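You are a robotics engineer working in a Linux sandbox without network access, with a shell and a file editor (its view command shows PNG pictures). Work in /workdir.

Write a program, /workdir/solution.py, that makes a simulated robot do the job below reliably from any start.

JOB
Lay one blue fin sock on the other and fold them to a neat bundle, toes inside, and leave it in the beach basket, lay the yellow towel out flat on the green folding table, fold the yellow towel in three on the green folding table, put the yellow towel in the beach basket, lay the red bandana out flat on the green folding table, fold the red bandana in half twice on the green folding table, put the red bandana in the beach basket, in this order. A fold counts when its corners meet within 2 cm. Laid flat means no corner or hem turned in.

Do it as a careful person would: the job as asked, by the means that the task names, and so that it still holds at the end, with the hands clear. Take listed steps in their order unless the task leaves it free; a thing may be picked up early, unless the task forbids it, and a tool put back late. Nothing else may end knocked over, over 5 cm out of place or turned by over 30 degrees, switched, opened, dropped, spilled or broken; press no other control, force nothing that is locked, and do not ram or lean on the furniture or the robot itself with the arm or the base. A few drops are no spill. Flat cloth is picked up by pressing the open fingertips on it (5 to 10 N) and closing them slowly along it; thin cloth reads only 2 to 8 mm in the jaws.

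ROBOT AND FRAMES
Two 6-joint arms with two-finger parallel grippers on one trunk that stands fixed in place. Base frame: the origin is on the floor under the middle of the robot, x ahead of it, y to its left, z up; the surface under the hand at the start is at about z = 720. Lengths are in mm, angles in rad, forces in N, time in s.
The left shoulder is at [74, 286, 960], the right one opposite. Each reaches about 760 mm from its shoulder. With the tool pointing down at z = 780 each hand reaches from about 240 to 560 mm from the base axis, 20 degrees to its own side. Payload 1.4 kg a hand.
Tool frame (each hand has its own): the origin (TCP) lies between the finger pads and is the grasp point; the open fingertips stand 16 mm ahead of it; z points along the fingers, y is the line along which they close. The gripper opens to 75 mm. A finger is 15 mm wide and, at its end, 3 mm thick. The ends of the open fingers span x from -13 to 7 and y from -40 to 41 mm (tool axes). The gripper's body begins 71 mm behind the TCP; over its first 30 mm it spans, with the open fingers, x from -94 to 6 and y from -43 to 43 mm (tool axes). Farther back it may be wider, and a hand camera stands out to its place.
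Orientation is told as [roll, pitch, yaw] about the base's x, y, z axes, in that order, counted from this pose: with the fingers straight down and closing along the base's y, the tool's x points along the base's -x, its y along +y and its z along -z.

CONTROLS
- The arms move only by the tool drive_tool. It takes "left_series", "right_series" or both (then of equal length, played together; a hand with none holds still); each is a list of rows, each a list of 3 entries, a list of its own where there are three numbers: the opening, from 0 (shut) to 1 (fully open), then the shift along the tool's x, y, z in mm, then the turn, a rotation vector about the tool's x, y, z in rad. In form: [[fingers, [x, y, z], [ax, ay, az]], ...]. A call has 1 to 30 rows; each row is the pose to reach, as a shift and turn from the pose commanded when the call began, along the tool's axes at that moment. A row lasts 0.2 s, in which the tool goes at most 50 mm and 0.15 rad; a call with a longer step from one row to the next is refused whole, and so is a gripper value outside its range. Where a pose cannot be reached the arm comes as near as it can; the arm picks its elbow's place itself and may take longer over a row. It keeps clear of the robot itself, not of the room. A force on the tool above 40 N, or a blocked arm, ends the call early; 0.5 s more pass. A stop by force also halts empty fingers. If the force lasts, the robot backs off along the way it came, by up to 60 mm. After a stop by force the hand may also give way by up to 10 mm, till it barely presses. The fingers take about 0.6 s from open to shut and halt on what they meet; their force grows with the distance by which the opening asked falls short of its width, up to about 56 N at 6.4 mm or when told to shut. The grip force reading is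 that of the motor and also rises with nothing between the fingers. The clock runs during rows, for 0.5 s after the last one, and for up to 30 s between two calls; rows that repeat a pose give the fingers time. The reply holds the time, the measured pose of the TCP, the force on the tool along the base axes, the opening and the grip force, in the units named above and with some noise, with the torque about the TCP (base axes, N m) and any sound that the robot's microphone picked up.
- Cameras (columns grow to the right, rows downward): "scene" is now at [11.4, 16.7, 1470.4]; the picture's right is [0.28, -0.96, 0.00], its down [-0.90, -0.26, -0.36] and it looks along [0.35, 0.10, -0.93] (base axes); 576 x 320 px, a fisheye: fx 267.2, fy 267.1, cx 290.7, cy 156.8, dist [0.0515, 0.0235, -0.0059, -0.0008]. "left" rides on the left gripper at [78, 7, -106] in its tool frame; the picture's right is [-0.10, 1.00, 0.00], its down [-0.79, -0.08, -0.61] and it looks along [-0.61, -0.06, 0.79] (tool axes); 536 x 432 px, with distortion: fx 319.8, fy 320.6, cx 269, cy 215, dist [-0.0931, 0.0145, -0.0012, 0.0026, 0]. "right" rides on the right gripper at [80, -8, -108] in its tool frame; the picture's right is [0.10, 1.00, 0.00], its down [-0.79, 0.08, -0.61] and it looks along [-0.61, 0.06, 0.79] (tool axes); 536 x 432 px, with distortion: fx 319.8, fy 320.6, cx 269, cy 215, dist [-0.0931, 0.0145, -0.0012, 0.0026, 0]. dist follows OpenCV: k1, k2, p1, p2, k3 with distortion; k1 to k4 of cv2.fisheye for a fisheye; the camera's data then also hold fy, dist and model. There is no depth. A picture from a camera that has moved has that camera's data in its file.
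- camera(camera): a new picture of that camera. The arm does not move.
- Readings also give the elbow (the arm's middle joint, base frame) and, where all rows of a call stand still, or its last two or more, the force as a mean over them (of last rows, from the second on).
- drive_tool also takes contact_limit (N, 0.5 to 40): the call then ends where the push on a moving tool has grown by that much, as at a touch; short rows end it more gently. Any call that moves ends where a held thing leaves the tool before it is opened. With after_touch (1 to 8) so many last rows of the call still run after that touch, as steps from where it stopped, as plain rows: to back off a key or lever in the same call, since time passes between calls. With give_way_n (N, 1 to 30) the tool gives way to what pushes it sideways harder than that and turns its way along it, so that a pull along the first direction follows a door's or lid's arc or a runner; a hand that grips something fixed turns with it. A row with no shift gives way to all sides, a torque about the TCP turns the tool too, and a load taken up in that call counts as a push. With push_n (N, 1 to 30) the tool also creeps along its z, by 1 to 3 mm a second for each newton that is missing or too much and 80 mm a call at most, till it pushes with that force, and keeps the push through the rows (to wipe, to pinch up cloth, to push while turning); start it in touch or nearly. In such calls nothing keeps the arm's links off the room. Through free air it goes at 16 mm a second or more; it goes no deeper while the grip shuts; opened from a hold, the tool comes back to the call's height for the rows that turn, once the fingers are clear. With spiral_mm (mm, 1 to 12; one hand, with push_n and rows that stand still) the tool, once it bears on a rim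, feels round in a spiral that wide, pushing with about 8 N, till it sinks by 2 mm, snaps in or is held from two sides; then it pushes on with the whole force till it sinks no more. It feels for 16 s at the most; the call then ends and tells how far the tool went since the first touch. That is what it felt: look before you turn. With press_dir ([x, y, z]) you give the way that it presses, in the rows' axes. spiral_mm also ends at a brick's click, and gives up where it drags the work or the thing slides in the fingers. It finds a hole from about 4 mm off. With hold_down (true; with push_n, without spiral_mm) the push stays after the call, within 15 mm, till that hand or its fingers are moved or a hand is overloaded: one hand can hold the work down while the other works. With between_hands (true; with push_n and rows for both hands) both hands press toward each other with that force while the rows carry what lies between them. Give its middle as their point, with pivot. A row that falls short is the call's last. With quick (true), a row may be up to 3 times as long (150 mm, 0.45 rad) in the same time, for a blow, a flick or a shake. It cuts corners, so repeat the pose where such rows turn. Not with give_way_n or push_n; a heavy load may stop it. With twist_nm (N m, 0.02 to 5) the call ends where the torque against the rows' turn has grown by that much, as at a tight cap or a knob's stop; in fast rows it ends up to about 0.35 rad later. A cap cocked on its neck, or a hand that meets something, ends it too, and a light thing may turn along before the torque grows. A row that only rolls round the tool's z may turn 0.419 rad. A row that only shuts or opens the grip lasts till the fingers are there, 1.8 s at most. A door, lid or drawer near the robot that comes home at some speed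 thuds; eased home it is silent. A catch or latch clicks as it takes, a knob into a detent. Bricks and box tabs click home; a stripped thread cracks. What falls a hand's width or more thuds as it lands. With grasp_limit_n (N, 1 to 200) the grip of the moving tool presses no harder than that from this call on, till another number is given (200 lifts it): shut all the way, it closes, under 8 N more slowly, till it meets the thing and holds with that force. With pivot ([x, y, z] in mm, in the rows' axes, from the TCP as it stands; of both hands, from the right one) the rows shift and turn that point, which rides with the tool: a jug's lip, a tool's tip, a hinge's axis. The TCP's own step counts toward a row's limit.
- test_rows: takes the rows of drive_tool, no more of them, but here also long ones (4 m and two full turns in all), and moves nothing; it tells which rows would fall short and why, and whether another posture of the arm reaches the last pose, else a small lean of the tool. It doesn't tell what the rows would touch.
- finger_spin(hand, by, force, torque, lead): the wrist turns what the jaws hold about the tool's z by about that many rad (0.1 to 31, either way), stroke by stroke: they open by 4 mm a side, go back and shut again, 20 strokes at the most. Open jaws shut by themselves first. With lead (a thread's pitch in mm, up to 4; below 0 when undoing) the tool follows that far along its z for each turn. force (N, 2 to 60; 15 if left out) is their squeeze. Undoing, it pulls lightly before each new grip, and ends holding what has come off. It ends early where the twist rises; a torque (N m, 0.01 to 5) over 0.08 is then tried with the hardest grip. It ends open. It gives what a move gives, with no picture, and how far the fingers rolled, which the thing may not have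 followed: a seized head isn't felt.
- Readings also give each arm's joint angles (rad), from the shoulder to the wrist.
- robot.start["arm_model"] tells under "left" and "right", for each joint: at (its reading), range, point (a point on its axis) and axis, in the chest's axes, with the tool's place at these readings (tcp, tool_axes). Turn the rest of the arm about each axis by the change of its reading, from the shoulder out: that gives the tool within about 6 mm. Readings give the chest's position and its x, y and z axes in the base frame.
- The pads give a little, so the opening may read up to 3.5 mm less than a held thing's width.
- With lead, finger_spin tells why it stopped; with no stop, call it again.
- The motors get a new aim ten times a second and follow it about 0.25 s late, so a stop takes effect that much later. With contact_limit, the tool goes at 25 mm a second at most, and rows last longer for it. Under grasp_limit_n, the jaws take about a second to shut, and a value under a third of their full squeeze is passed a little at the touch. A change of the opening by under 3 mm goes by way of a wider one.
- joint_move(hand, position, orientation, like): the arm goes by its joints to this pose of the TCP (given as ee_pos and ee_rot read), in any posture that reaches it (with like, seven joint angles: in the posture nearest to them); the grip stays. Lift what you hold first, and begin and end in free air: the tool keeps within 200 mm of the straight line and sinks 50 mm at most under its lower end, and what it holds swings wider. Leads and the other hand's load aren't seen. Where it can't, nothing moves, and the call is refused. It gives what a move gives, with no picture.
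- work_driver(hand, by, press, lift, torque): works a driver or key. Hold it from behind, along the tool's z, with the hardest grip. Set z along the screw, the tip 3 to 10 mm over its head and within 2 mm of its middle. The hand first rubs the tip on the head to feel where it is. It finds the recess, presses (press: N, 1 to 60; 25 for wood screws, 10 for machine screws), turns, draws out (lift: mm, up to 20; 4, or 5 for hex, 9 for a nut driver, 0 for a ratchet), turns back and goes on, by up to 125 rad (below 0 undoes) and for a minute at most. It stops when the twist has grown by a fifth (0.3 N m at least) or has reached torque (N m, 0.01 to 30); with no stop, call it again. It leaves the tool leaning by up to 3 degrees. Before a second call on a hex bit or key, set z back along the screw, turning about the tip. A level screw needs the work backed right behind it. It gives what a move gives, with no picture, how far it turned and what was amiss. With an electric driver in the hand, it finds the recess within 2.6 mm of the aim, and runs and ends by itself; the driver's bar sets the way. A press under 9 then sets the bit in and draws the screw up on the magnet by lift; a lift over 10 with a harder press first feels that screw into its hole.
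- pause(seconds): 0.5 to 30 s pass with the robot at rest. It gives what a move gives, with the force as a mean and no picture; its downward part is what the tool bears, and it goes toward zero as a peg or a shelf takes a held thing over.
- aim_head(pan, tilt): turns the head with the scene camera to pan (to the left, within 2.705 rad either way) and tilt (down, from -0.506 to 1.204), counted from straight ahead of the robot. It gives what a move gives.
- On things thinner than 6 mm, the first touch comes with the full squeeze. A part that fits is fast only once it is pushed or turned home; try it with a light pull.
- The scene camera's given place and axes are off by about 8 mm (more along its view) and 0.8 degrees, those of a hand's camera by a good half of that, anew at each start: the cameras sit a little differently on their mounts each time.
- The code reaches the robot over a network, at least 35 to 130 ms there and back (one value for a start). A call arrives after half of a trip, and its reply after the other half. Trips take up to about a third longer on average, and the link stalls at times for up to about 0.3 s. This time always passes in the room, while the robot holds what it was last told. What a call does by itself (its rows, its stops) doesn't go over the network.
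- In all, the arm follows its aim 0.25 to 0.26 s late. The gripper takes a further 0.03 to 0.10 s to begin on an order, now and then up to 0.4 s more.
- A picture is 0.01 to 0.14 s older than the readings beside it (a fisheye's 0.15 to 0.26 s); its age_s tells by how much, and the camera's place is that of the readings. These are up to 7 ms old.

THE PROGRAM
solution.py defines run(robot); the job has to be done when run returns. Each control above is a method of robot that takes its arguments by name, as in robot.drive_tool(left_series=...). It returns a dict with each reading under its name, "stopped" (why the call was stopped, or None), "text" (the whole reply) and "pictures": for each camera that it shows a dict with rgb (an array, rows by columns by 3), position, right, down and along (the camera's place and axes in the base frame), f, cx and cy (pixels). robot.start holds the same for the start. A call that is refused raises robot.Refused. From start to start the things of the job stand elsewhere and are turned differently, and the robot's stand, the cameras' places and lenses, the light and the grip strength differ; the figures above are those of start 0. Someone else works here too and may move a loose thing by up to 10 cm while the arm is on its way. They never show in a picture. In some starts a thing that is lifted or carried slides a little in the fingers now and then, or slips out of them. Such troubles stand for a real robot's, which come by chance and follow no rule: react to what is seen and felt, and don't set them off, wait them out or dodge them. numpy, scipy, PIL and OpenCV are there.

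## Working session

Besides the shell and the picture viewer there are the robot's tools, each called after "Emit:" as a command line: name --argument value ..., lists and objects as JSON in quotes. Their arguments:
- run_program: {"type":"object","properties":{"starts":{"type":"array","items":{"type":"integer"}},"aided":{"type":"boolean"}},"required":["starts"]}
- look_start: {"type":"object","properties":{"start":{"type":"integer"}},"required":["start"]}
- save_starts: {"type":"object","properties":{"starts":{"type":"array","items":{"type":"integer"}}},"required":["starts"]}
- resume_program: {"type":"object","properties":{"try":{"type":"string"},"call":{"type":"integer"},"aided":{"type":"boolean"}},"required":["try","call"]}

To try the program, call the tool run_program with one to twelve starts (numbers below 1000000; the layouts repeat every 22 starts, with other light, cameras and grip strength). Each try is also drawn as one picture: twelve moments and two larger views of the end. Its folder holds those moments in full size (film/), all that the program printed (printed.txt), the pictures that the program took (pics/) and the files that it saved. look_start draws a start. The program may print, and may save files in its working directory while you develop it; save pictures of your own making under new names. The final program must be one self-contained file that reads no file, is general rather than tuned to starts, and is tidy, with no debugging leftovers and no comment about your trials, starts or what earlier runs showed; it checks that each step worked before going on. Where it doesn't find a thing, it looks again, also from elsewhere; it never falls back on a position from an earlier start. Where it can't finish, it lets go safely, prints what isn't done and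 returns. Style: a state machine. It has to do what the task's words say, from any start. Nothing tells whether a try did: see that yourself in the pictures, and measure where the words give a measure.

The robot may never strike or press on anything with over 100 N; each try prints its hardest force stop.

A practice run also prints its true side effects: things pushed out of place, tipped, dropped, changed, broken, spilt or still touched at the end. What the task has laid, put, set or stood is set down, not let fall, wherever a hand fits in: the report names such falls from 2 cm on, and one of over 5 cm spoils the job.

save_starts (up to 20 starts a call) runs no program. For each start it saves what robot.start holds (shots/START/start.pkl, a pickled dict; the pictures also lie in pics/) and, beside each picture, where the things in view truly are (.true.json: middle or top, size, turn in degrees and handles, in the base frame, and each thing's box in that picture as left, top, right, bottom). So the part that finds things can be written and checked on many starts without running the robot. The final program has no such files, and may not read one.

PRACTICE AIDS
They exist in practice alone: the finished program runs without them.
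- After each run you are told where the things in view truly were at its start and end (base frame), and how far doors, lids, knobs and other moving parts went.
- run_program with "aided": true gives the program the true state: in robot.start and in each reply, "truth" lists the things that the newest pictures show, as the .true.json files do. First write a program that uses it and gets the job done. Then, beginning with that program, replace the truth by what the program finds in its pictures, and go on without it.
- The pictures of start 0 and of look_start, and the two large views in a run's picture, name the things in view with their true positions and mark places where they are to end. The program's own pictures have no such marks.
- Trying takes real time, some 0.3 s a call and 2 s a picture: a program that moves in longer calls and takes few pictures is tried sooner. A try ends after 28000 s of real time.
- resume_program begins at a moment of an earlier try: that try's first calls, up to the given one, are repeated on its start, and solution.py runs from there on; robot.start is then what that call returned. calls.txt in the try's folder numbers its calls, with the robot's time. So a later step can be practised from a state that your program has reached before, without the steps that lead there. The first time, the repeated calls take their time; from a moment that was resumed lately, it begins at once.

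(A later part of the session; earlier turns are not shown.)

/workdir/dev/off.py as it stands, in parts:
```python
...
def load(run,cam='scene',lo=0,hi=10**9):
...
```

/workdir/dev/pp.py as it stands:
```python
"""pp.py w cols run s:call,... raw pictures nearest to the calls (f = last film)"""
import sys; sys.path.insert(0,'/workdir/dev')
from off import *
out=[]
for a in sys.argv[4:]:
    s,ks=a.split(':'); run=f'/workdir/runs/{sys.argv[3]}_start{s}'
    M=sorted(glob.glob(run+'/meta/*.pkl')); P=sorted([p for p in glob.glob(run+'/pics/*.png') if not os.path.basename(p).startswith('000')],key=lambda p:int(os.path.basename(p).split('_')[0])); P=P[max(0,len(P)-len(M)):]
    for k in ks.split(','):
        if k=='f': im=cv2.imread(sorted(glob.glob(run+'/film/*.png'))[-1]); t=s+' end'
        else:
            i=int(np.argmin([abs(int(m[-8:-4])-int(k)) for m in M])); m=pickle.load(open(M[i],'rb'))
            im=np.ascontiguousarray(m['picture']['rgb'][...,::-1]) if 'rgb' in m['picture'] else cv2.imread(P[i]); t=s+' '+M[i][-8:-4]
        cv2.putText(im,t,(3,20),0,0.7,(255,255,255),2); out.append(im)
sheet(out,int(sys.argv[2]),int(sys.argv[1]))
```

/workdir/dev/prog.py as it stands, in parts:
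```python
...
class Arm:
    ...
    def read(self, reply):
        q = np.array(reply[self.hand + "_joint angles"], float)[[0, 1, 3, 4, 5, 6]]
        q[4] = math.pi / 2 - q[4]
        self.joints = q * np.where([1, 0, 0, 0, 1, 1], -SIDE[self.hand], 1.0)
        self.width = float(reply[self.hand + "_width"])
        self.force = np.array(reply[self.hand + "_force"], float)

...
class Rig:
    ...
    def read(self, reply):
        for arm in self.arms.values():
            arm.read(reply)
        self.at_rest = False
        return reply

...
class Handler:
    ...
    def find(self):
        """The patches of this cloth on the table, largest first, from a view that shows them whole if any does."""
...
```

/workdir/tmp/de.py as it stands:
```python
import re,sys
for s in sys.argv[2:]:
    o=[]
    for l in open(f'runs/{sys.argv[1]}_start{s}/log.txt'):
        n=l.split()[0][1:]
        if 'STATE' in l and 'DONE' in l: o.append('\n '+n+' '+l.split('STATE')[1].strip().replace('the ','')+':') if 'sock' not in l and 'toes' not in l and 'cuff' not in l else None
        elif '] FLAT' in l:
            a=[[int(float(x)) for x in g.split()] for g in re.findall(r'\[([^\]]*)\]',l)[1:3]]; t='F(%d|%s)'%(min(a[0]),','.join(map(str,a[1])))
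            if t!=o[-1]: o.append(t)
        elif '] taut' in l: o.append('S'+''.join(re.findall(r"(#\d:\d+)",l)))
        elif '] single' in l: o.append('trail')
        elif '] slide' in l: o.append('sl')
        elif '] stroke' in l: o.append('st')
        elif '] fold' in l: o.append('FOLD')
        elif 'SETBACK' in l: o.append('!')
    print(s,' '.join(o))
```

```bash
cd /workdir && ls runs/088_start53 | head; ls runs/088_start53/pics | tail -20; python3 dev/pp.py 640 2 088 53:150,176,215,f; python3 tmp/de.py 088 63 45 57 62 | cut -c1-260
```

```text
calls.txt
dbg
film
film.png
full.txt
log.txt
meta
pics
printed.txt
solution.py
188_scene.json
188_scene.png
191_right.json
191_right.png
202_scene.json
202_scene.png
205_right.json
205_right.png
216_scene.json
216_scene.png
219_right.json
219_right.png
230_scene.json
230_scene.png
233_right.json
233_right.png
244_scene.json
244_scene.png
247_right.json
247_right.png
63 
 169 make room for towel DONE: trail S#0:73#3:16 S#1:99#2:22 F(-43|2,-3,82,4) sl F(-29|2,0,60,3) S#2:20#3:8 F(-75|-4,0,2,7) sl F(-34|2,3,-10,5) st F(-29|1,3,-11,3) st F(-24|1,3,-8,0) sl F(-8|0,5,-2,3) 
 297 lay towel out flat DONE: sl sl F(-18|1,3,1,2) FOLD 
 354 fold towel in three UNDONE: S#3:14#2:10 sl sl S#2:11#1:6 F(-6|1,3,-1,-3) 
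 432 lay towel out flat DONE: sl sl 
 459 fold towel in three UNDONE: F(-32|1,3,0,15) st ! F(-18|27,3,1,10) sl F(-29|1,4,0,0) S#3:21#0:17 F(-5|3,2,0,0) 
 524 lay towel out flat DONE: sl sl 
 552 fold towel in three UNDONE: F(-28|3,5,2,5) sl F(-14|29,1,5,1) S#2:14#1:3 F(-5|2,-3,1,1) 
 585 lay towel out flat DONE: sl sl sl F(-24|4,-4,1,3) 
 630 fold towel in three UNDONE: F(-24|4,-4,1,2) st F(-11|2,-3,2,2) 
 640 lay towel out flat DONE: F(-12|3,-3,2,2) FOLD 
 661 fold towel in three DONE: 
 685 put towel in basket DONE: trail S#1:46#3:8 S#2:24#3:17 F(-4|1,5,0,4) 
 756 lay bandana out flat DONE: F(-4|1,5,0,4) FOLD ! F(-5|5,6,0,11) sl F(-4|5,5,0,10) FOLD ! F(-3|3,5,0,9) sl F(-3|2,6,1,7) FOLD st st 
 872 fold bandana in half DONE: sl FOLD st st 
 911 fold bandana in half again UNDONE: trail S#3:13#2:101 sl S#3:151#0:6 sl S#1:11#0:37 F(-53|5,-4,2,18) sl F(-68|18,-9,7,1)
45 
 157 make room for towel DONE: trail trail S#2:152#0:17 S#3:19#0:183 F(-35|0,81,7,0) sl F(-28|-1,59,18,0) S#2:15#3:13 F(2|0,2,1,0) 
 295 lay towel out flat DONE: F(2|0,2,2,-1) FOLD ! 
 335 fold towel in three UNDONE: F(-33|1,6,0,1) st F(-33|4,-2,1,1) S#2:14#3:22 F(2|1,2,-1,-1) 
 368 lay towel out flat DONE: F(3|1,2,0,-1) FOLD ! 
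 408 fold towel in three UNDONE: F(-29|1,8,1,1) st F(-26|6,-1,0,2) S#2:10#3:5 F(0|0,2,0,-1) 
 441 lay towel out flat DONE: F(0|0,2,0,-1) FOLD 
 471 fold towel in three UNDONE: S#1:16#0:6 F(-23|5,1,1,-1) st F(-8|3,2,1,1) 
 517 lay towel out flat DONE: F(-7|3,1,2,0) FOLD 
 538 fold towel in three DONE: 
 562 put towel in basket DONE: trail S#1:89#3:41 S#1:23#0:21 F(-15|1,3,3,2) st ! F(-1|0,2,3,3) 
 646 lay bandana out flat DONE: F(-2|0,3,3,3) sl F(-6|-2,5,1,1) FOLD st st 
 701 fold bandana in half UNDONE: sl S#2:21#3:34 F(-45|2,19,-3,5) S#1:16#0:13 F(-2|-3,9,0,6) 
 765 lay bandana out flat DONE: F(-2|-3,8,0,5) sl F(-11|-1,7,0,5) FOLD st st 
 799 fold bandana in half UNDONE: sl S#1:20#0:22 F(-15|4,-3,14,2) st F(-12|3,1,14,4) S#2:15#3:12 F(-3|4,4,10,1) 
 882 lay bandana out flat DONE: F(-3|4,4,10,2) sl F(-9|3,4,14,0) FOLD st st 
 915 fold bandana in half DONE: sl FOLD st st 
 965 fold bandana in half again UNDONE: trail S#3:39#1:28
57 
 165 make room for towel DONE: trail S#0:38#2:39 S#3:9#2:16 F(-6|0,0,-1,1) 
 259 lay towel out flat DONE: F(-6|0,0,-1,1) FOLD 
 280 fold towel in three DONE: 
 304 put towel in basket DONE: trail S#1:9#0:20 F(-42|3,0,41,-9) sl F(-52|5,31,-6,3) S#0:4#3:10 F(-2|3,2,6,6) 
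 392 lay bandana out flat DONE: F(-1|3,2,6,7) sl F(-2|1,1,5,6) FOLD st st 
 431 fold bandana in half UNDONE: sl S#1:9#2:11 S#1:12#0:31 F(-3|3,3,0,10) 
 497 lay bandana out flat DONE: F(-3|3,3,0,10) sl F(-7|1,5,0,4) FOLD ! F(-2|3,4,1,12) sl F(-2|5,5,1,10) FOLD st st 
 556 fold bandana in half DONE: sl FOLD st st 
 602 fold bandana in half again UNDONE: trail S#2:135#1:19 S#3:43#0:18 F(-7|13,2,1,3) 
 688 lay bandana out flat DONE: F(-7|13,1,1,4) FOLD st st 
 713 fold bandana in half DONE: sl FOLD st st 
 758 fold bandana in half again UNDONE: trail S#0:11#1:7 S#0:10#3:29 F(-4|2,3,4,1) 
 844 lay bandana out flat DONE: F(-4|2,3,4,1) sl F(-11|2,2,6,1) FOLD st st 
 876 fold bandana in half DONE: sl FOLD st st 
 936 fold bandana in half again UNDONE: trail S#2:122#1:62 F(-18|92,4,4,18) sl F(-23|57,2,48,1) sl F(-56|4,9,3,103) sl F(-22|107,5,5,2) sl
62 
 154 make room for towel DONE: trail sl S#0:27#1:10 F(-8|3,0,1,1) 
 215 lay towel out flat DONE: F(-9|3,0,1,2) sl F(-15|3,0,3,-1) FOLD 
 257 fold towel in three DONE: 
 315 put towel in basket DONE: trail S#1:73#3:109 sl sl S#2:7#1:56 F(-26|1,3,4,5) st F(-17|4,2,4,5) st F(-17|3,1,4,4) 
 430 lay bandana out flat DONE: F(-17|4,1,4,5) FOLD st st 
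 455 fold bandana in half DONE: sl FOLD st st 
 492 fold bandana in half again UNDONE: trail S#3:120#0:63 sl S#3:60#0:8 F(-42|9,1,27,10) sl F(-29|8,0,40,7) S#3:27#0:9 F(-24|1,2,2,1) st F(-17|2,3,3,-1) st F(-10|2,2,3,-1) 
 617 lay bandana out flat DONE: F(-10|2,2,3,-1) sl F(-7|3,2,2,-3) FOLD st st 
 676 fold bandana in half UNDONE: sl S#3:28#0:22 F(-3|12,-5,4,2) 
 716 lay bandana out flat DONE: F(-4|12,-4,4,4) FOLD st st 
 740 fold bandana in half DONE: sl FOLD st st 
 777 fold bandana in half again UNDONE: trail S#1:6#3:83 sl S#0:12#3:13 F(-1|1,6,1,10) 
 854 lay bandana out flat DONE: F(-1|1,6,1,10) FOLD st st 
 878 fold bandana in half DONE: sl FOLD st st ! 
 918 fold bandana in half again UNDONE: trail S#2:136#1:8 !
```

View /workdir/tmp/a.png

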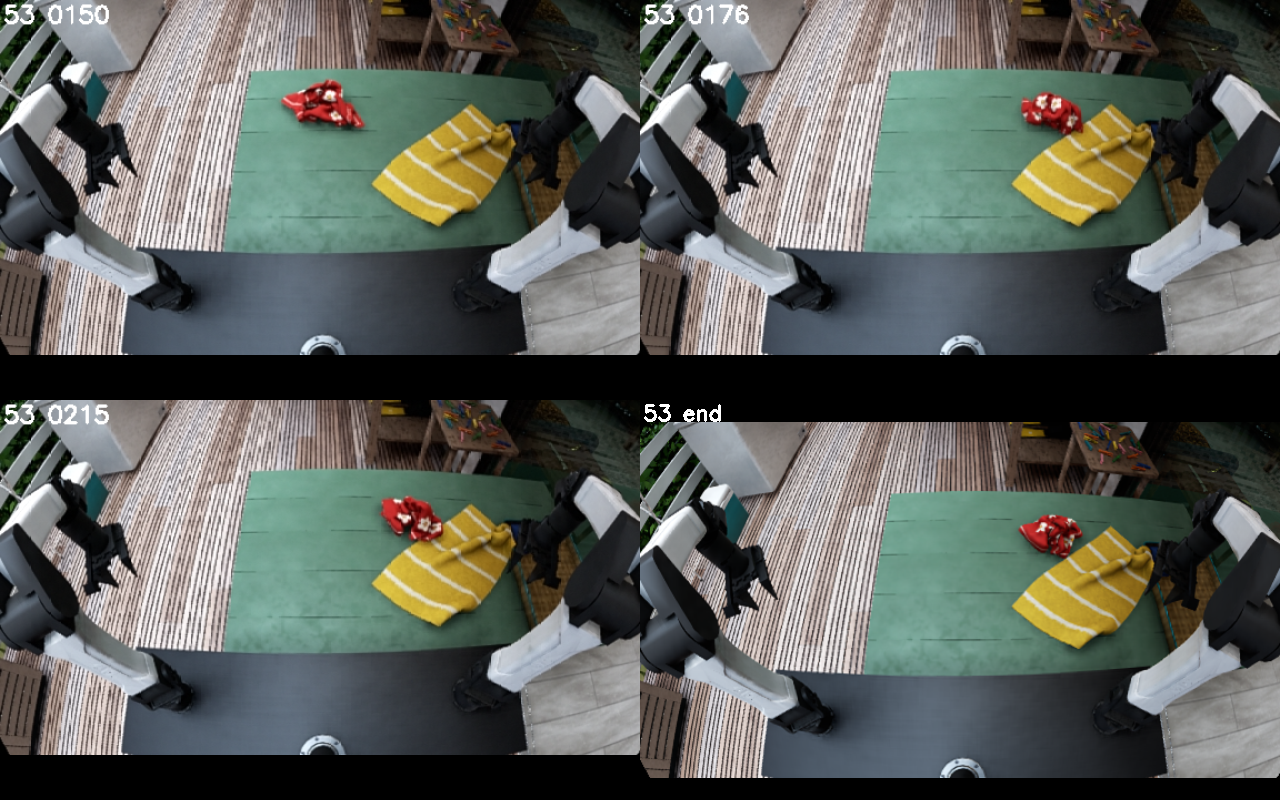

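```bash
cd /workdir && cat dev/debug.py | head -80; for s in 63 45 57 62 61 50 55 54 60 65; do echo == $s; W=230 dev/ev 088 $s 'BORDER|QUAD 1|READY|DRAWN|IN ' | tail -n +4 | grep -v "QUAD 1.*\[4[0-9][0-9]" ; done | cut -c1-220
```

```text
"""development aids: log file, annotated pictures, robot proxy"""
import os, time, pickle, numpy as np, cv2
np.set_printoptions(suppress=True, precision=2, linewidth=220)
S = dict(n=0, t=0.0, truth={}, k=0, live=False, t0=time.time(), log=[], quiet=False)
def note(*a, level=1):
    line = '[%d %.0fs] ' % (S['n'], S['t']) + ' '.join(('%.2f' % x) if isinstance(x, (float, np.floating)) else str(x).replace('\n', '') for x in a)
    if not S['live']:
        if level < 2 and not S['quiet']: print(line)
        return
    open('full.txt', 'a').write(line + '\n')
    if level < 2: open('log.txt', 'a').write(line + '\n')
COL = [(255, 0, 255), (255, 255, 0), (0, 140, 255), (255, 255, 255), (0, 0, 0), (0, 255, 0)]
def draw(chart, lines=(), points=(), size=None, text=''):
    im = (chart.image * 130).clip(0, 255).astype('u1')[..., ::-1].copy()
    im[~chart.seen] = im[~chart.seen] // 2 + np.array([50, 0, 50], 'u1')
    k = chart.step if size is None else size / max(im.shape[:2])
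    im = cv2.resize(im, None, fx=k, fy=k, interpolation=cv2.INTER_LINEAR)
    P = lambda p: np.round((chart.cells(np.asarray(p, float)[..., :2]) + 0.5) * k - 0.5).astype(np.int32)
    for i, l in enumerate(lines):
        if l is not None and len(l): cv2.polylines(im, [P(l)], True, COL[i % 6], 1)
    for i, p in enumerate(points):
        if p is not None and len(p):
            for q in np.atleast_2d(p): cv2.circle(im, tuple(int(v) for v in P(q)), 3, COL[i % 6], -1)
    im = np.ascontiguousarray(im.transpose(1, 0, 2)[::-1, ::-1])
    cv2.putText(im, text, (3, 16), 0, 0.55, (255, 255, 255), 1, cv2.LINE_AA)
    return im
def own(name):
    t = truth(name)
    return np.array(t[0]['own_corners']) if t else np.zeros((0, 3))
def nearest(name, p):
    c = own(name)
    if not len(c): return None
    d = np.linalg.norm(c - p, axis=1); return '#%d:%.0f' % (d.argmin(), d.min())
def lowest(name, rig):
    c = own(name)
    return round(max(a.tip()[2] for a in rig.arms.values()) - c[:, 2].min()) if len(c) else None
def show(name, chart, lines=(), points=(), colour=None):
    points = list(points) + [None] * (2 - len(points)) + [own(colour)]
    if not S['live']:
        S['last'] = draw(chart, lines, points, text=name); return
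    os.makedirs('dbg', exist_ok=True); S['k'] += 1
    cv2.imwrite('dbg/%03d_%04d_%s.jpg' % (S['k'], S['n'], name.replace(' ', '_')), draw(chart, lines, points, text='%d %s' % (S['n'], name)))
def truth(name):
    return S['truth'].get(name)
class Proxy:
    def __init__(self, robot, n=0):
        self.r = robot; self.start = robot.start; self.Refused = robot.Refused; S['live'] = True; S['n'] = n; self.last = robot.start
        self.eat(robot.start)
    def eat(self, r):
        if 'time' in r: S['t'] = r['time']; self.last = r
        T = {}
        for t in r.get('truth', []) or []:
            if 'own_corners' in t: T.setdefault(t['name'].split()[0], []).append(t)
        S['truth'].update(T)
    def __getattr__(self, name):
        def f(**kw):
            if time.time() - S['t0'] > V.get('real', 1e9) or os.path.exists('/workdir/dev/STOP'): raise TimeoutError('out of real time')
            r = getattr(self.r, name)(**kw); S['n'] += 1; self.eat(r)
            if r.get('stopped'): note('STOPPED', r['stopped'])
            if name == 'camera':
                os.makedirs('meta', exist_ok=True)
                c = kw['camera']
                pickle.dump(dict(camera=c, picture=r['pictures'][c], truth=r.get('truth'),
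                                 reply={k: v for k, v in self.last.items() if k not in ('pictures', 'text', 'truth')}), open('meta/%04d.pkl' % S['n'], 'wb'))
            else:
                extra = [l for l in r['text'].split('\n') if not l.startswith(('left_', 'right_', 'chest', 'head', 'time', 'stop', 'left joints allow', 'right joints allow'))]
                if extra: note('TEXT', extra)
            return r
        return f
V={}
PICS=[]
def shots(rig,hs=('left','right')):
    if V.get('shots'):
        for h in hs: PICS.append(rig.snapshot(h).rgb[20:330,60:480])
def true_state(colour, points=None):
    t = truth(colour)
    if not t: return ''
    C = np.array(t[0]['own_corners']); s = 'T open %.2f top %d sides %s z %s' % (t[0]['lies_open'], t[0]['top_z'] - 720, np.linalg.norm((C - np.roll(C, 1, 0))[:, :2], axis=1).round(), (C[:, 2] - 720).round())
    if points is not None and t[0]['lies_open'] > 0.9: s += ' in %s' % np.linalg.norm(np.array(points)[:, None] - C[:, :2], axis=-1).min(1).round()
    return s
== 63
[685] IN 1 0.96 [168 275 172 277] T [[31 130 13] [14 -122 59] [-140 -138 29] [-146 134 28]] top 64
[911] QUAD 1 [337 -0] 3.12 [217 204 210 207] [-4 4 1 -2] 0.01 T [[2 4 11] [-18 -1 12] [-16 -1 2] [-12 13 11]] top 21
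== 45
[562] IN 1 0.91 [161 267 171 273] T [[-154 -130 39] [-134 141 18] [40 102 7] [-11 -152 62]] top 72
[965] QUAD 1 [327 3] -3.08 [227 220 222 214] [5 14 1 3] 1.04 T [[-1 34 8] [-37 22 3] [-48 -5 3] [3 21 1]] top 22
== 57
[304] IN 1 1.08 [289 241 297 245] T [[13 135 14] [10 -138 53] [-132 -135 29] [-163 137 30]] top 54
[602] QUAD 1 [318 -1] -3.11 [219 211 216 206] [-2 10 3 -1] 4.57 T [[-7 10 5] [-40 -1 7] [-33 -3 3] [-13 24 20]] top 29
[758] QUAD 1 [317 -5] -3.10 [220 203 218 207] [0 4 6 4] 1.63 T [[-7 -2 1] [-19 13 1] [-25 11 2] [-32 -3 1]] top 33
[936] QUAD 1 [319 -12] -3.07 [218 212 214 204] [-3 9 1 1] 0 T [[-38 -4 8] [-33 5 1] [-10 10 12] [-6 9 1]] top 17
== 62
[292] READY [322.97 -16.41] -3.03 [183 299 178 298] T [[-3 1 6] [-7 288 3] [-179 298 5] [-184 7 10]] top 23
[308] DRAWN T [[-155 141 24] [-137 -136 18] [12 -108 53] [25 135 15]] top 57
[315] IN 1 0.93 [164 276 168 276] T [[-157 135 23] [-142 -141 17] [11 -139 39] [24 131 15]] top 52
[492] QUAD 1 [330 -5] -3.14 [216 202 212 204] [-2 3 3 4] 0.87 T [[-15 5 7] [-3 7 1] [-28 1 1] [-12 12 1]] top 24
[777] QUAD 1 [341 -2] 3.09 [218 205 207 207] [-1 8 1 3] 0.28 T [[-23 31 7] [-8 9 2] [-17 2 10] [-20 2 7]] top 23
[918] QUAD 1 [367 46] -2.99 [213 209 217 208] [-6 3 8 6] 0 T [[-14 6 1] [-15 14 3] [-5 2 4] [-10 17 16]] top 27
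== 61
[351] IN 1 0.85 [160 252 168 252] T [[-140 -122 31] [-132 152 14] [25 139 29] [5 -124 58]] top 68
[544] QUAD 1 [332 -15] 3.13 [208 208 208 205] [-5 12 8 0] 0 T [[-20 0 1] [-12 24 24] [-7 14 13] [-23 6 13]] top 24
[544] BORDER 188 [13.58 23.36 33.72] 0
[551] QUAD 1 [336 -2] 3.04 [208 204 208 205] [-6 11 12 2] 1.19 T [[-19 -3 1] [-16 10 24] [-6 10 11] [-22 0 11]] top 24
[551] BORDER 211 [13.41 17.61 22.15] 0
[552] READY [335.8 -2.29] 3.04 [209 204 208 205] T [[-19 -3 1] [-16 10 24] [-6 10 11] [-22 0 11]] top 24
[565] DRAWN T [[22 133 27] [2 122 47] [-1 133 35] [20 123 37]] top 55
[572] IN 1 1.09 [220 230 211 214] T [[22 133 27] [2 121 48] [-1 133 35] [20 122 37]] top 74
== 50
[336] DRAWN T [[-148 -134 41] [-157 142 24] [14 124 7] [-14 -144 43]] top 65
[343] IN 1 0.92 [164 270 168 276] T [[-154 -146 36] [-161 130 23] [11 115 7] [-7 -161 53]] top 67
[517] QUAD 1 [315 -7] 3.09 [204 205 206 204] [-6 8 6 1] 0 T [[-5 5 11] [-1 11 1] [-25 -3 7] [-19 -1 1]] top 22
[517] BORDER 209 [13.04 17.75 22.91] 0
[530] READY [314.75 -7.16] 3.09 [205 205 206 205] T [[-6 5 11] [-2 10 1] [-25 -3 7] [-19 -2 1]] top 22
[543] DRAWN T [[1 127 22] [-6 125 13] [19 119 13] [16 124 10]] top 55
[550] IN 1 1.13 [206 259 212 243] T [[1 127 22] [-6 125 13] [19 119 13] [15 124 10]] top 64
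== 55
[374] IN 1 1 [174 282 180 293] T [[11 -140 45] [18 123 44] [-134 136 56] [-185 -59 7]] top 57
[515] QUAD 1 [338 -0] 3.12 [209 202 203 206] [-4 3 2 0] 0 T [[-9 0 1] [-11 2 3] [0 5 2] [-4 15 5]] top 25
[515] BORDER 189 [13.73 21.47 27.96] 0
[516] READY [337.54 -0.11] 3.12 [209 202 203 206] T [[-9 0 1] [-11 2 3] [0 5 2] [-4 14 5]] top 25
[529] DRAWN T [[30 122 29] [28 118 32] [23 124 36] [17 116 40]] top 56
[536] IN 1 1.14 [253 259 234 259] T [[30 122 29] [28 118 32] [24 123 36] [17 116 40]] top 68
== 54
[295] DRAWN T [[8 -135 47] [19 130 34] [-125 103 52] [-166 30 7]] top 59
[302] IN 1 0.95 [179 293 186 287] T [[12 -142 47] [16 124 33] [-127 94 49] [-168 21 7]] top 52
[685] QUAD 1 [330 11] -3.12 [213 201 208 204] [-3 5 -0 -0] 0 T [[-3 2 5] [-8 1 6] [-11 -4 1] [-14 -4 6]] top 18
[685] BORDER 194 [16.06 20.11 24.25] 0
[686] READY [330.12 11.21] -3.13 [213 201 208 204] T [[-3 2 5] [-8 1 6] [-11 -4 1] [-14 -4 6]] top 18
[699] DRAWN T [[10 122 31] [13 120 31] [23 119 28] [21 116 29]] top 56
[706] IN 1 1.09 [206 224 204 235] T [[10 122 31] [13 120 31] [23 119 28] [21 116 29]] top 62
== 60
[571] DRAWN T [[-156 -145 17] [-149 132 35] [-15 143 43] [1 -122 36]] top 66
[578] IN 1 0.88 [155 277 158 282] T [[-157 -137 16] [-151 139 35] [3 143 58] [-1 -116 35]] top 64
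[818] QUAD 1 [333 4] 3.12 [208 203 208 205] [-3 5 3 0] 0 T [[7 204 3] [4 195 7] [0 207 1] [-4 205 3]] top 21
[818] BORDER 223 [11.19 14.79 18.61] 0
[819] READY [332.59 4.47] 3.12 [209 203 209 205] T [[6 204 3] [4 195 7] [-1 207 1] [-5 205 3]] top 21
[828] READY [518.59 -2.03] -2.34 [208 209 207 210] T [[7 202 3] [2 193 7] [-1 206 1] [-3 204 3]] top 20
[841] DRAWN T [[12 -133 20] [7 -123 22] [19 -130 11] [18 -126 16]] top 51
[848] IN 1 1.20 [205 257 216 290] T [[12 -133 20] [7 -122 22] [19 -130 11] [18 -126 16]] top 60
== 65
[624] IN 1 0.91 [152 273 174 276] T [[19 115 7] [-4 -124 69] [-145 -146 46] [-161 131 15]] top 69
[981] QUAD 1 [319 4] 3.13 [212 205 211 205] [-3 3 -3 0] 0 T [[-4 -3 1] [-25 -2 3] [-24 -5 1] [-5 17 15]] top 17
[981] BORDER 162 [14.29 22.86 32.45] 0
[994] READY [321.93 3.35] 3.13 [213 207 213 207] T [[-2 -3 1] [-24 -2 3] [-22 -5 1] [-3 17 15]] top 17
[1007] DRAWN T [[-20 131 19] [-3 122 22] [0 126 20] [-31 121 40]] top 55
[1014] IN 1 1.16 [219 230 219 218] T [[-20 131 19] [-3 122 22] [0 126 20] [-31 121 40]] top 71
```

```bash
cd /workdir && sed -n 80,100p dev/debug.py; cat > tmp/f2.py <<'E'
import sys,glob,pickle,re,numpy as np
np.set_printoptions(suppress=True,precision=0,linewidth=200)
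def corners(d,n,after=True):
    fs=sorted(glob.glob(d+'/meta/*.pkl'))
    ns=[int(f[-8:-4]) for f in fs]
    order=[(k,f) for k,f in zip(ns,fs) if k>=n] if after else [(k,f) for k,f in zip(ns,fs) if k<=n][::-1]
    for k,f in order:
        m=pickle.load(open(f,'rb'))
        for t in m['truth'] or []:
            if t['name'].startswith('red') and 'own_corners' in t: return k,np.array(t['own_corners'])
    return None,None
idx=sys.argv[1]
for run in sys.argv[2:]:
  for d in sorted(glob.glob('runs/%s_*'%run)):
    L=open(d+'/log.txt').read().split('\n')
    for i,l in enumerate(L):
        m=re.match(r'\[(\d+) \d+s\] fold '+idx,l)
        if not m: continue
        n=int(m.group(1))
        nx=next((j for j in range(i+1,len(L)) if 'QUAD' in L[j]),None)
        if nx is None or not any('FOLDED' in x for x in L[i:nx]): continue
        n2=int(re.match(r'\[(\d+)',L[nx]).group(1))
        _,A=corners(d,n,False);_,B=corners(d,n2)
        mv=np.linalg.norm((B-A)[:,:2],axis=1); o=np.argsort(mv); lo,up=o[:2],o[2:]
        pin=[re.findall(r"PINCH bandana ([\d.]+)",x)[0] for x in L[i:nx] if 'PINCH' in x]
        if idx=='1':
            s=np.sign(A[lo,1].mean()-0)
            f=lambda v:(v[...,:2]*[-1,-s]).round().astype(int).tolist()
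            print(d[5:],n,'lo0',A[lo,:2].mean(0),'dlo',f(A[lo[1]]-A[lo[0]]),'dup',f(A[up[1]]-A[up[0]]),'len %d'%(A[up,0].mean()-A[lo,0].mean()),'| lo',f(B[lo]-A[lo].mean(0)),'up',f(B[up]-A[lo].mean(0)),'spread %d'%np.linalg.norm(B[:,None,:2]-B[:,:2],axis=-1).max(),pin)
        else:
            lo=lo[np.argsort(A[lo,1])]; up=up[np.argsort(A[up,1])]
            f=lambda v:(v[...,:2]*[[1,1],[1,-1]]).round().astype(int).tolist()
            print(d[5:],n,'lo moved',f(B[lo]-A[lo]),'up-lo',f(B[up]-B[lo]),pin)
E
python3 tmp/f2.py 1 088 087 086; python3 tmp/f2.py 0 088
```

```text
    return s
def true_local(colour, origin, way):
    t = truth(colour)
    if not t: return ''
    C = np.vstack([k['own_corners'] for k in t]); A = np.array([way, [-way[1], way[0]]])
    return 'T %s top %d' % (np.column_stack([(C[:, :2] - origin) @ A.T, C[:, 2] - 720]).round().astype(int).tolist(), max(k['top_z'] for k in t) - 720)
088_start45 925 lo0 [244.  74.] dlo [-18, -1] dup [-11, 7] len 392 | lo [[0, -10], [-10, -38]] up [[39, -8], [35, 4]] spread 61 ['3.00', '6.00']
088_start50 481 lo0 [232. 106.] dlo [-9, -4] dup [-9, -9] len 404 | lo [[-4, 8], [-10, 7]] up [[14, 19], [10, 14]] spread 26 ['3.00']
088_start54 657 lo0 [241. 120.] dlo [6, -5] dup [4, -6] len 405 | lo [[3, 6], [6, 6]] up [[9, 12], [14, 12]] spread 12 ['3.00']
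088_start55 488 lo0 [245. 111.] dlo [-4, 2] dup [-4, 2] len 406 | lo [[1, 11], [-1, 13]] up [[10, 15], [6, 25]] spread 14 ['3.00']
088_start57 566 lo0 [243. 107.] dlo [14, -6] dup [-5, -4] len 402 | lo [[-5, 6], [2, 4]] up [[27, 18], [21, 32]] spread 36 ['3.00']
088_start57 722 lo0 [240. 108.] dlo [5, 13] dup [-13, -5] len 399 | lo [[0, 12], [6, 26]] up [[12, 28], [24, 14]] spread 25 ['3.00']
088_start57 886 lo0 [234. 102.] dlo [14, 13] dup [-13, -3] len 401 | lo [[-9, 12], [-5, 20]] up [[22, 26], [18, 28]] spread 34 ['3.00', '6.00']
088_start60 790 lo0 [234. -93.] dlo [-7, 2] dup [-5, -2] len 409 | lo [[8, -7], [4, -5]] up [[14, -4], [12, 5]] spread 12 ['3.00']
088_start61 517 lo0 [251. 100.] dlo [8, -9] dup [2, -3] len 404 | lo [[-2, 14], [1, 8]] up [[9, 32], [14, 22]] spread 25 ['3.00']
088_start62 465 lo0 [242. 102.] dlo [19, 9] dup [4, 20] len 401 | lo [[-10, 10], [6, 20]] up [[2, 14], [14, 16]] spread 25 ['3.00']
088_start62 750 lo0 [250. 102.] dlo [3, -2] dup [-16, -2] len 400 | lo [[-8, 1], [-6, 1]] up [[4, 8], [-10, 30]] spread 29 ['3.00']
088_start62 888 lo0 [250. 114.] dlo [-2, 7] dup [4, 0] len 405 | lo [[-13, -16], [-15, -8]] up [[-10, -4], [-3, -18]] spread 15 ['3.00']
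088_start63 884 lo0 [249. 102.] dlo [-10, 5] dup [3, -3] len 405 | lo [[2, -4], [0, -2]] up [[6, 10], [20, 2]] spread 20 ['3.00']
088_start65 945 lo0 [240. 120.] dlo [-9, 1] dup [-8, 0] len 401 | lo [[-2, 8], [-2, 10]] up [[18, 10], [18, 30]] spread 29 ['3.00']
087_start0 202 lo0 [240. -88.] dlo [-8, 23] dup [-9, 2] len 398 | lo [[6, -12], [-3, 6]] up [[18, -6], [19, -2]] spread 24 ['3.00']
087_start12 388 lo0 [240. 101.] dlo [24, 32] dup [2, 6] len 402 | lo [[-18, -15], [4, 13]] up [[0, 11], [13, 10]] spread 39 ['3.00']
087_start14 193 lo0 [250. 112.] dlo [-9, 13] dup [-15, -12] len 396 | lo [[8, -2], [6, 4]] up [[6, 36], [8, 6]] spread 39 ['3.00']
087_start20 337 lo0 [246. 108.] dlo [7, -8] dup [2, -25] len 403 | lo [[8, 10], [14, 4]] up [[-110, 197], [58, 22]] spread 241 ['3.00']
087_start4 198 lo0 [241. 108.] dlo [2, 5] dup [-7, 2] len 406 | lo [[6, 0], [9, 4]] up [[10, 12], [6, 24]] spread 23 ['3.00']
087_start7 213 lo0 [234. 115.] dlo [1, -4] dup [3, 15] len 403 | lo [[8, 10], [8, 8]] up [[-4, 15], [6, 0]] spread 17 ['3.00']
088_start45 655 lo moved [[43, 3], [72, -5]] up-lo [[-14, 14], [-15, 10]] ['0.00', '6.00', '10.00', '18.00']
088_start45 774 lo moved [[16, -14], [23, 9]] up-lo [[34, 2], [18, 18]] ['0.00']
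088_start45 891 lo moved [[17, -7], [18, 4]] up-lo [[2, 12], [0, 20]] ['0.00']
088_start50 446 lo moved [[8, 5], [22, 5]] up-lo [[-11, 8], [4, 11]] ['0.00']
088_start54 346 lo moved [[2, 6], [22, -10]] up-lo [[6, 1], [35, 16]] ['0.00', '6.00', '10.00', '18.00']
088_start54 622 lo moved [[8, -9], [11, 0]] up-lo [[5, 3], [1, 10]] ['0.00']
088_start55 454 lo moved [[12, -1], [18, 3]] up-lo [[2, 4], [-3, 4]] ['0.00']
088_start57 401 lo moved [[21, 14], [21, -9]] up-lo [[-1, 2], [-179, 307]] ['0.00', '6.00']
088_start57 533 lo moved [[21, 6], [9, -8]] up-lo [[-7, 5], [-4, 17]] ['0.00']
088_start57 689 lo moved [[20, -1], [9, -2]] up-lo [[-4, 13], [-13, -4]] ['0.00']
088_start57 853 lo moved [[12, 8], [13, -15]] up-lo [[-4, 13], [16, 16]] ['0.00']
088_start60 756 lo moved [[15, 0], [8, 3]] up-lo [[-1, 8], [0, 5]] ['0.00']
088_start61 482 lo moved [[23, -2], [18, 9]] up-lo [[2, 1], [-8, 8]] ['0.00']
088_start62 431 lo moved [[18, -2], [6, 1]] up-lo [[-20, 5], [11, 22]] ['0.00']
088_start62 626 lo moved [[2, -8], [10, 18]] up-lo [[45, 16], [10, 2]] ['0.00', '6.00', '10.00', '18.00']
088_start62 717 lo moved [[14, 2], [21, -10]] up-lo [[-5, 14], [7, 0]] ['0.00']
088_start62 855 lo moved [[20, -2], [7, 4]] up-lo [[-2, 4], [-7, 3]] ['0.00']
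088_start63 847 lo moved [[24, 5], [20, 0]] up-lo [[3, 2], [-2, 13]] ['0.00']
088_start65 889 lo moved [[27, -3], [9, 2]] up-lo [[-1, 7], [1, 9]] ['0.00', '6.00', '10.00', '18.00']
```

```bash
cd /workdir && for s in 63 45 57 62 61 50 55 54 60 65; do echo == $s; awk '/fold the towel in three DONE/{p=1} /put the towel in the basket DONE/{p=0} p' runs/088_start$s/log.txt | grep -E "READY|LAYERS|stow|DRAWN|PINCH|basket " | W=200 dev/lg | cut -c1-190; done; ls runs/088_start54/dbg | grep -i intowel; ls runs/088_start55/dbg | grep -i intowel
```

```text
== 63
[662 1027s] READY [333.68 14.37] 3.10 [181 298 177 299] T [[-177 1 7] [-176 296 12] [-8 298 3] [-1 5 8]] top 23
[669 1037s] PINCH towel 0.00 0.04 [[330 -118] 0.0 0.0 8.0 7.6 #2:74]
[672 1040s] LAYERS 7.60 0.99 [[85 -24 30] [-58 -42 -2]]
[677 1047s] basket 3.51 3.04 [6 0] -0.03
[677 1047s] stow 0.05 [331.99 -78.08 780 -0.05] [[323  -684.5 782  -0 ] [323  -672.5 766  -0 ] [323  -658.5 742  -0 ]] [0 0]
[678 1052s] DRAWN T [[31 132 13] [16 -118 59] [-138 -136 31] [-145 136 29]] top 65
[685 1059s] basket 5.89 5.29 [3 -6] 0.00
== 45
[539 777s] READY [329.24 67.83] 3.13 [178 300 168 305] T [[-2 294 7] [-4 1 3] [-173 11 3] [-157 303 22]] top 25
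[546 787s] PINCH towel 0.00 0.04 [[326 -65] -0.0 0.0 8.5 8.0 #3:68]
[549 789s] LAYERS 8.00 0.84 [[-60 -49 -6] [54 -33 25]]
[554 794s] basket 3.68 3.05 [-3 6] 0.00
[554 794s] stow 0.02 [326.85 -24.74 780 -0.03] [[325.8 -487.4 782  -0 ] [325.9 -475.4 766  -0 ] [326  -461.4 742  -0 ]] [0 0]
[555 800s] DRAWN T [[-142 -135 45] [-134 141 18] [40 102 7] [-19 -129 63]] top 67
[562 806s] basket 3.72 3.30 [-18 0] 0.03
== 57
[281 400s] READY [311.01 -27.09] 3.05 [174 302 164 308] T [[-177 8 9] [-158 303 12] [-3 288 3] [0 0 7]] top 26
[288 409s] PINCH towel 0.00 0.04 [[299 -157] 0.0 0.0 12.7 12.6 #1:69]
[291 412s] LAYERS 11.50 1.00 [[55 -43 18] [-61 -43 -29]]
[296 420s] basket 2.10 2.42 [12 -15] -0.12
[296 420s] stow 0.10 [302.99 -116.81 780 -0.11] [[363.6 -915.9 782  -0 ] [365.1 -904  766  -0 ] [367  -890.2 742  -0 ]] [0.33 -0.64]
[297 426s] DRAWN T [[13 135 14] [-9 -109 76] [-131 -135 30] [-163 137 30]] top 76
[304 432s] basket 3.15 2.01 [-12 3] 0.07
== 62
[258 366s] READY [321.75 0.19] -3.02 [183 301 177 301] T [[-1 5 7] [-3 290 3] [-178 302 8] [-183 7 11]] top 24
[265 375s] PINCH towel 0.00 0.04 [[339 -133] 0.0 0.0 14.8 14.6 #1:84]
[268 377s] LAYERS 14.50 0.75 [[-63 -62 -36] [85 -18 26]]
[275 388s] READY [322.92 -10.08] -3.02 [183 301 175 302] T [[-3 3 7] [-10 291 3] [-177 302 9] [-183 8 10]] top 23
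[282 397s] PINCH towel 0.00 0.04 [[341 -145] 0.0 0.0 12.5 12.8 #1:82]
[285 399s] LAYERS 12.70 1.00 [[-67 -58 -30] [87 -17 25]]
[292 409s] READY [322.97 -16.41] -3.03 [183 299 178 298] T [[-3 1 6] [-7 288 3] [-179 298 5] [-184 7 10]] top 23
[299 418s] PINCH towel 0.00 0.04 [[340 -151] 0.0 0.0 7.6 7.2 #2:82]
[302 421s] LAYERS 7.10 0.90 [[-47 -55 -41] [76 -22 21]]
[307 426s] basket 3.98 3.42 [-3 3] 0.02
[307 426s] stow -0.12 [334.75 -107.24 780 0.11] [[322.3 -586.4 782  -0 ] [322.4 -574.4 766  -0 ] [322.5 -560.4 742  -0 ]] [0 0]
[308 432s] DRAWN T [[-155 141 24] [-137 -136 18] [12 -108 53] [25 135 15]] top 57
[315 438s] basket 5.58 4.80 [0 -9] 0.02
== 61
[328 469s] READY [310.94 5.91] -3.13 [175 304 176 308] T [[0 297 3] [-1 11 10] [-164 -4 28] [-173 292 3]] top 28
[335 479s] PINCH towel 0.00 0.04 [[311 -130] 0.0 0.0 9.0 7.8 #3:72]
[338 481s] LAYERS 7.20 0.73 [[-53 -56 -26] [65 -29 4]]
[343 488s] basket 3.39 2.19 [0 9] 0.00
[343 488s] stow -0.00 [311.24 -89.52 780 0 ] [[328.5 -696.5 782  -0 ] [328.5 -684.5 766  -0 ] [328.5 -670.5 742  -0 ]] [0 0]
[344 493s] DRAWN T [[-142 -124 32] [-138 148 14] [18 136 30] [-2 -130 46]] top 65
[351 500s] basket 3.70 5.56 [-6 -12] 0.02
== 50
[311 448s] READY [305.61 8.53] 3.13 [176 299 174 304] T [[0 296 8] [0 8 3] [-179 8 3] [-161 304 22]] top 26
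[320 464s] READY [399.15 -1.08] -3.10 [178 300 178 305] T [[-3 296 9] [-1 7 3] [-180 8 3] [-165 302 16]] top 26
[327 473s] PINCH towel 0.00 0.04 [[404 -133] 0.0 0.0 10.5 10.0 #3:75]
[330 476s] LAYERS 9.90 0.89 [[-64 -44 -3] [70 -27 15]]
[335 481s] basket 4.64 3.67 [-12 6] 0.05
[335 481s] stow -0.05 [403.15 -93.42 780 0.02] [[393.2 -581.5 782  -0 ] [393.6 -569.5 766  -0 ] [394.1 -555.5 742  -0 ]] [0 0]
[336 486s] DRAWN T [[-148 -134 41] [-157 142 24] [14 124 7] [-14 -144 43]] top 65
[343 492s] basket 7.00 5.29 [3 -9] 0.02
== 55
[351 524s] READY [321.31 -9.54] -2.98 [177 305 177 307] T [[-177 294 3] [-159 1 33] [-3 5 3] [-4 300 3]] top 33
[358 534s] PINCH towel 0.00 0.04 [[345 -143] 0.0 0.0 7.6 7.1 #3:80]
[361 536s] LAYERS 7.00 1.00 [[82 -16 17] [-41 -58 -36]]
[366 542s] basket 3.05 2.49 [3 3] 0.00
[366 542s] stow -0.16 [338.89 -103.5 780 0.16] [[325.2 -586.9 782  0 ] [325.2 -574.9 766  0 ] [325.1 -560.9 742  0 ]] [0 0]
[367 547s] DRAWN T [[9 -134 46] [19 125 44] [-132 141 57] [-185 -54 7]] top 61
[374 554s] basket 4.62 3.45 [-3 0] 0.00
== 54
[252 323s] READY [299.75 6.96] -3.08 [173 298 178 298] T [[-169 296 10] [-168 -1 14] [7 1 6] [3 284 3]] top 23
[259 333s] PINCH towel 0.00 0.04 [[309 -124] 0.0 0.0 13.7 13.7 #0:81]
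[262 335s] LAYERS 13.60 0.78 [[73 -29 21] [-71 -53 -33]]
[279 352s] READY [299.31 -1.52] -3.08 [176 300 175 299] T [[-171 296 5] [-172 2 14] [4 -2 5] [-6 286 3]] top 24
[286 362s] PINCH towel 0.00 0.04 [[305 -136] 0.0 0.0 12.8 7.4 #0:84]
[289 364s] LAYERS 7.40 0.88 [[72 -32 15] [-84 -53 -55]]
[294 369s] basket 3.59 2.83 [-3 3] 0.00
[294 369s] stow 0.04 [302.7 -93.63 780 0.06] [[368.3 -579  782  0.1] [367.3 -567  766  0.1] [366  -553.1 742  0.1]] [0 0]
[295 374s] DRAWN T [[8 -135 47] [19 130 34] [-125 103 52] [-166 30 7]] top 59
[302 381s] basket 5.95 4.73 [-9 -3] 0.00
== 60
[546 898s] READY [307.62 -26.28] -3.08 [166 311 169 311] T [[5 303 7] [7 17 3] [-153 3 13] [-150 291 30]] top 30
[555 915s] READY [470.35 0.04] 3.12 [171 312 173 312] T [[6 305 7] [6 16 3] [-155 4 11] [-149 293 30]] top 30
[562 924s] PINCH towel 0.00 0.04 [[474 137] -0.0 0.0 6.9 6.8 #2:62]
[565 927s] LAYERS 6.80 0.55 [[-71 46 -22] [51 34 2]]
[570 932s] basket 4.24 3.37 [0 -3] -0.02
[570 932s] stow 0.11 [473.24 97.39 780 -0.02] [[452.6 559.9 782  0.1] [453.7 548  766  0.1] [455  534  742  0.1]] [0 0]
[571 938s] DRAWN T [[-156 -145 17] [-149 132 35] [-15 143 43] [1 -122 36]] top 66
[578 945s] basket 5.16 4.01 [-3 6] 0.00
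== 65
[601 921s] READY [325.77 8.03] 3.14 [176 303 162 309] T [[-177 11 3] [-150 307 18] [-2 297 3] [0 4 10]] top 26
[608 930s] PINCH towel 0.00 0.04 [[325 -128] 0.0 0.0 7.3 7.0 #1:63]
[611 932s] LAYERS 6.90 0.94 [[61 -25 16] [-59 -47 -9]]
[616 938s] basket 4.76 3.81 [6 3] 0.02
[616 938s] stow 0.03 [326.81 -87.69 780 -0.04] [[373.8 -644.9 782  -0 ] [373.9 -632.9 766  -0 ] [374  -618.9 742  -0 ]] [0 0]
[617 944s] DRAWN T [[22 128 7] [-5 -102 58] [-140 -132 48] [-157 145 15]] top 65
[624 950s] basket 4.49 5.00 [-9 -15] 0.03
033_0302_intowel.jpg
044_0374_intowel.jpg
```

```bash
cd /workdir && python3 - <<'E'
import cv2,glob,numpy as np
ims=[]
for s in (54,55,45,57,62,65,61,50):
    f=glob.glob(f'runs/088_start{s}/dbg/*intowel*')[0]; im=cv2.imread(f); c=im[130:610,120:540].copy(); cv2.putText(c,str(s),(3,20),0,.7,(255,255,255),2); ims.append(cv2.resize(c,None,fx=.85,fy=.85))
cv2.imwrite('tmp/a.png',np.vstack([np.hstack(ims[:4]),np.hstack(ims[4:])]))
E
```

```text
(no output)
```

View /workdir/tmp/a.png

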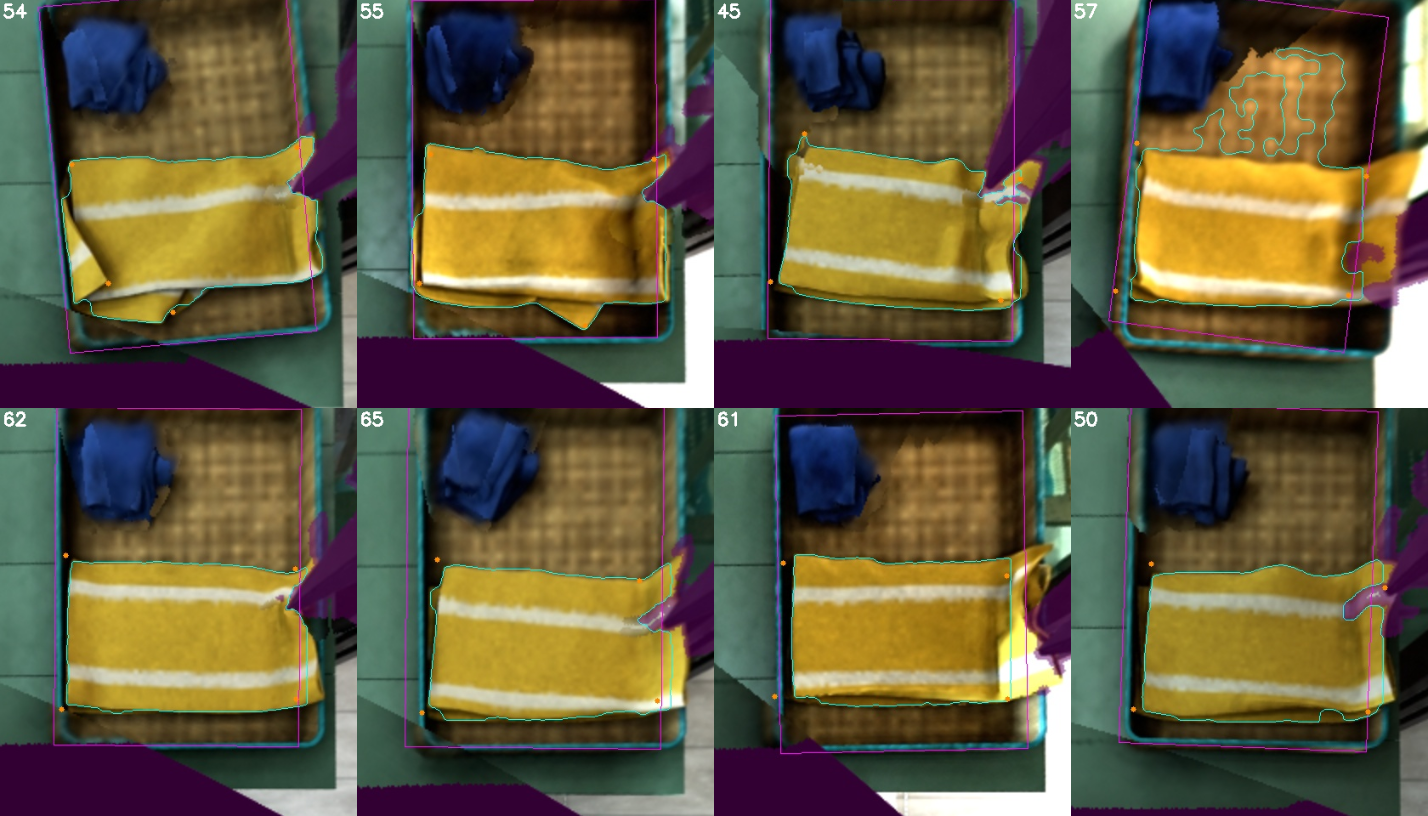

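```bash
cd /workdir && cat > tmp/tw.py <<'E'
import sys,glob,re,numpy as np
for run in sys.argv[1:]:
  for d in sorted(glob.glob('runs/%s_*'%run)):
    try: L=open(d+'/full.txt').read().split('\n')
    except: continue
    for i,l in enumerate(L):
        if 'DRAWN' in l:
            js=[j for j in range(max(0,i-25),i) if 'LAYERS' in L[j]]
            if not js: continue
            j=js[-1]; k=max(k for k in range(j) if 'PINCH' in L[k])
            ws=[x.split(' w ')[-1] for x in L[k-4:i] if ' w ' in x]
            C=np.array(eval(re.search(r'T (\[.*\]) top',l).group(1)))
            bad=(abs(C[:,1])<90).sum()
            print(d[5:],'BAD' if bad else '   ',ws,re.sub(r'array|[(). ]','',L[j].split('LAYERS')[1][L[j].split('LAYERS')[1].find('['):])[:60],C[abs(C[:,1])<90].tolist())
E
python3 tmp/tw.py 088 087 086 085 084 083 082
```

```text
088_start45     ['8.50', '8.00', '8.00', '7.40', '7.40'] [[-60,-49,-6],[54,-33,25]] []
088_start50     ['10.50', '10.00', '9.90', '9.80', '9.90'] [[-64,-44,-3],[70,-27,15]] []
088_start54 BAD ['12.80', '7.40', '7.40', '7.00', '7.00'] [[72,-32,15],[-84,-53,-55]] [[-166, 30, 7]]
088_start55 BAD ['7.60', '7.10', '7.00', '6.50', '6.50'] [[82,-16,17],[-41,-58,-36]] [[-185, -54, 7]]
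088_start57     ['12.70', '12.60', '11.50', '12.00', '12.10'] [[55,-43,18],[-61,-43,-29]] []
088_start60     ['6.90', '6.80', '6.80', '6.70', '6.70'] [[-71,46,-22],[51,34,2]] []
088_start61     ['9.00', '7.80', '7.20', '7.20', '7.20'] [[-53,-56,-26],[65,-29,4]] []
088_start62     ['7.60', '7.20', '7.10', '7.00', '7.10'] [[-47,-55,-41],[76,-22,21]] []
088_start63     ['8.00', '7.60', '7.60', '7.50', '7.40'] [[85,-24,30],[-58,-42,-2]] []
088_start65     ['7.30', '7.00', '6.90', '7.20', '7.20'] [[61,-25,16],[-59,-47,-9]] []
087_start23 BAD ['7.00', '6.40', '6.40', '6.20', '6.20'] [npfloat64018811881188118812,npfloat6400,npfloat6400,npfloat [[-143, 1, 3]]
087_start3     ['12.80', '12.70', '8.90', '7.00', '7.10'] [npfloat6410,npfloat6408118811881188119,npfloat6406138613861 []
087_start39     ['9.30', '8.80', '8.70', '7.40', '7.30'] [npfloat6409900990099009901,npfloat6409900990099009901,npflo []
087_start5     ['7.00', '6.90', '6.80', '6.10', '6.20'] [npfloat6410,npfloat6407920792079207921,npfloat6406138613861 []
082_start0     ['10.40', '9.60', '9.20', '9.60', '9.50'] [npfloat6407524752475247525,npfloat6406534653465346535,npflo []
082_start10 BAD ['7.40', '6.90', '7.10', '7.00', '7.10'] [npfloat6408316831683168316,npfloat6407128712871287128,npflo [[1, -85, 65]]
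082_start14     ['11.00', '9.90', '9.70', '9.80', '9.70'] [npfloat6409801980198019802,npfloat6408217821782178217,npflo []
082_start2     ['11.00', '10.90', '10.20', '10.10', '10.20'] [npfloat6409900990099009901,npfloat6407821782178217822,npflo []
082_start23     ['8.30', '8.00', '8.00', '8.00', '7.50'] [npfloat6409900990099009901,npfloat6408118811881188119,npflo []
082_start3     ['8.80', '8.30', '7.90', '8.10', '7.20'] [npfloat6409900990099009901,npfloat6408415841584158416,npflo []
082_start35     ['12.30', '11.20', '11.10', '7.90', '6.40'] [npfloat6408613861386138614,npfloat6407524752475247525,npflo []
082_start4     ['12.50', '11.60', '11.10', '11.30', '11.30'] [npfloat6408712871287128713,npfloat6407524752475247525,npflo []
082_start8     ['12.00', '11.50', '10.30', '9.80', '9.80'] [npfloat6409504950495049505,npfloat6408316831683168316,npflo []
```

```bash
cd /workdir && python3 dev/pp.py 400 4 088 54:289 55:361 62:302 57:291 61:338 60:565 65:611 50:330 54:262 62:268,285 45:549
```

```text
(no output)
```

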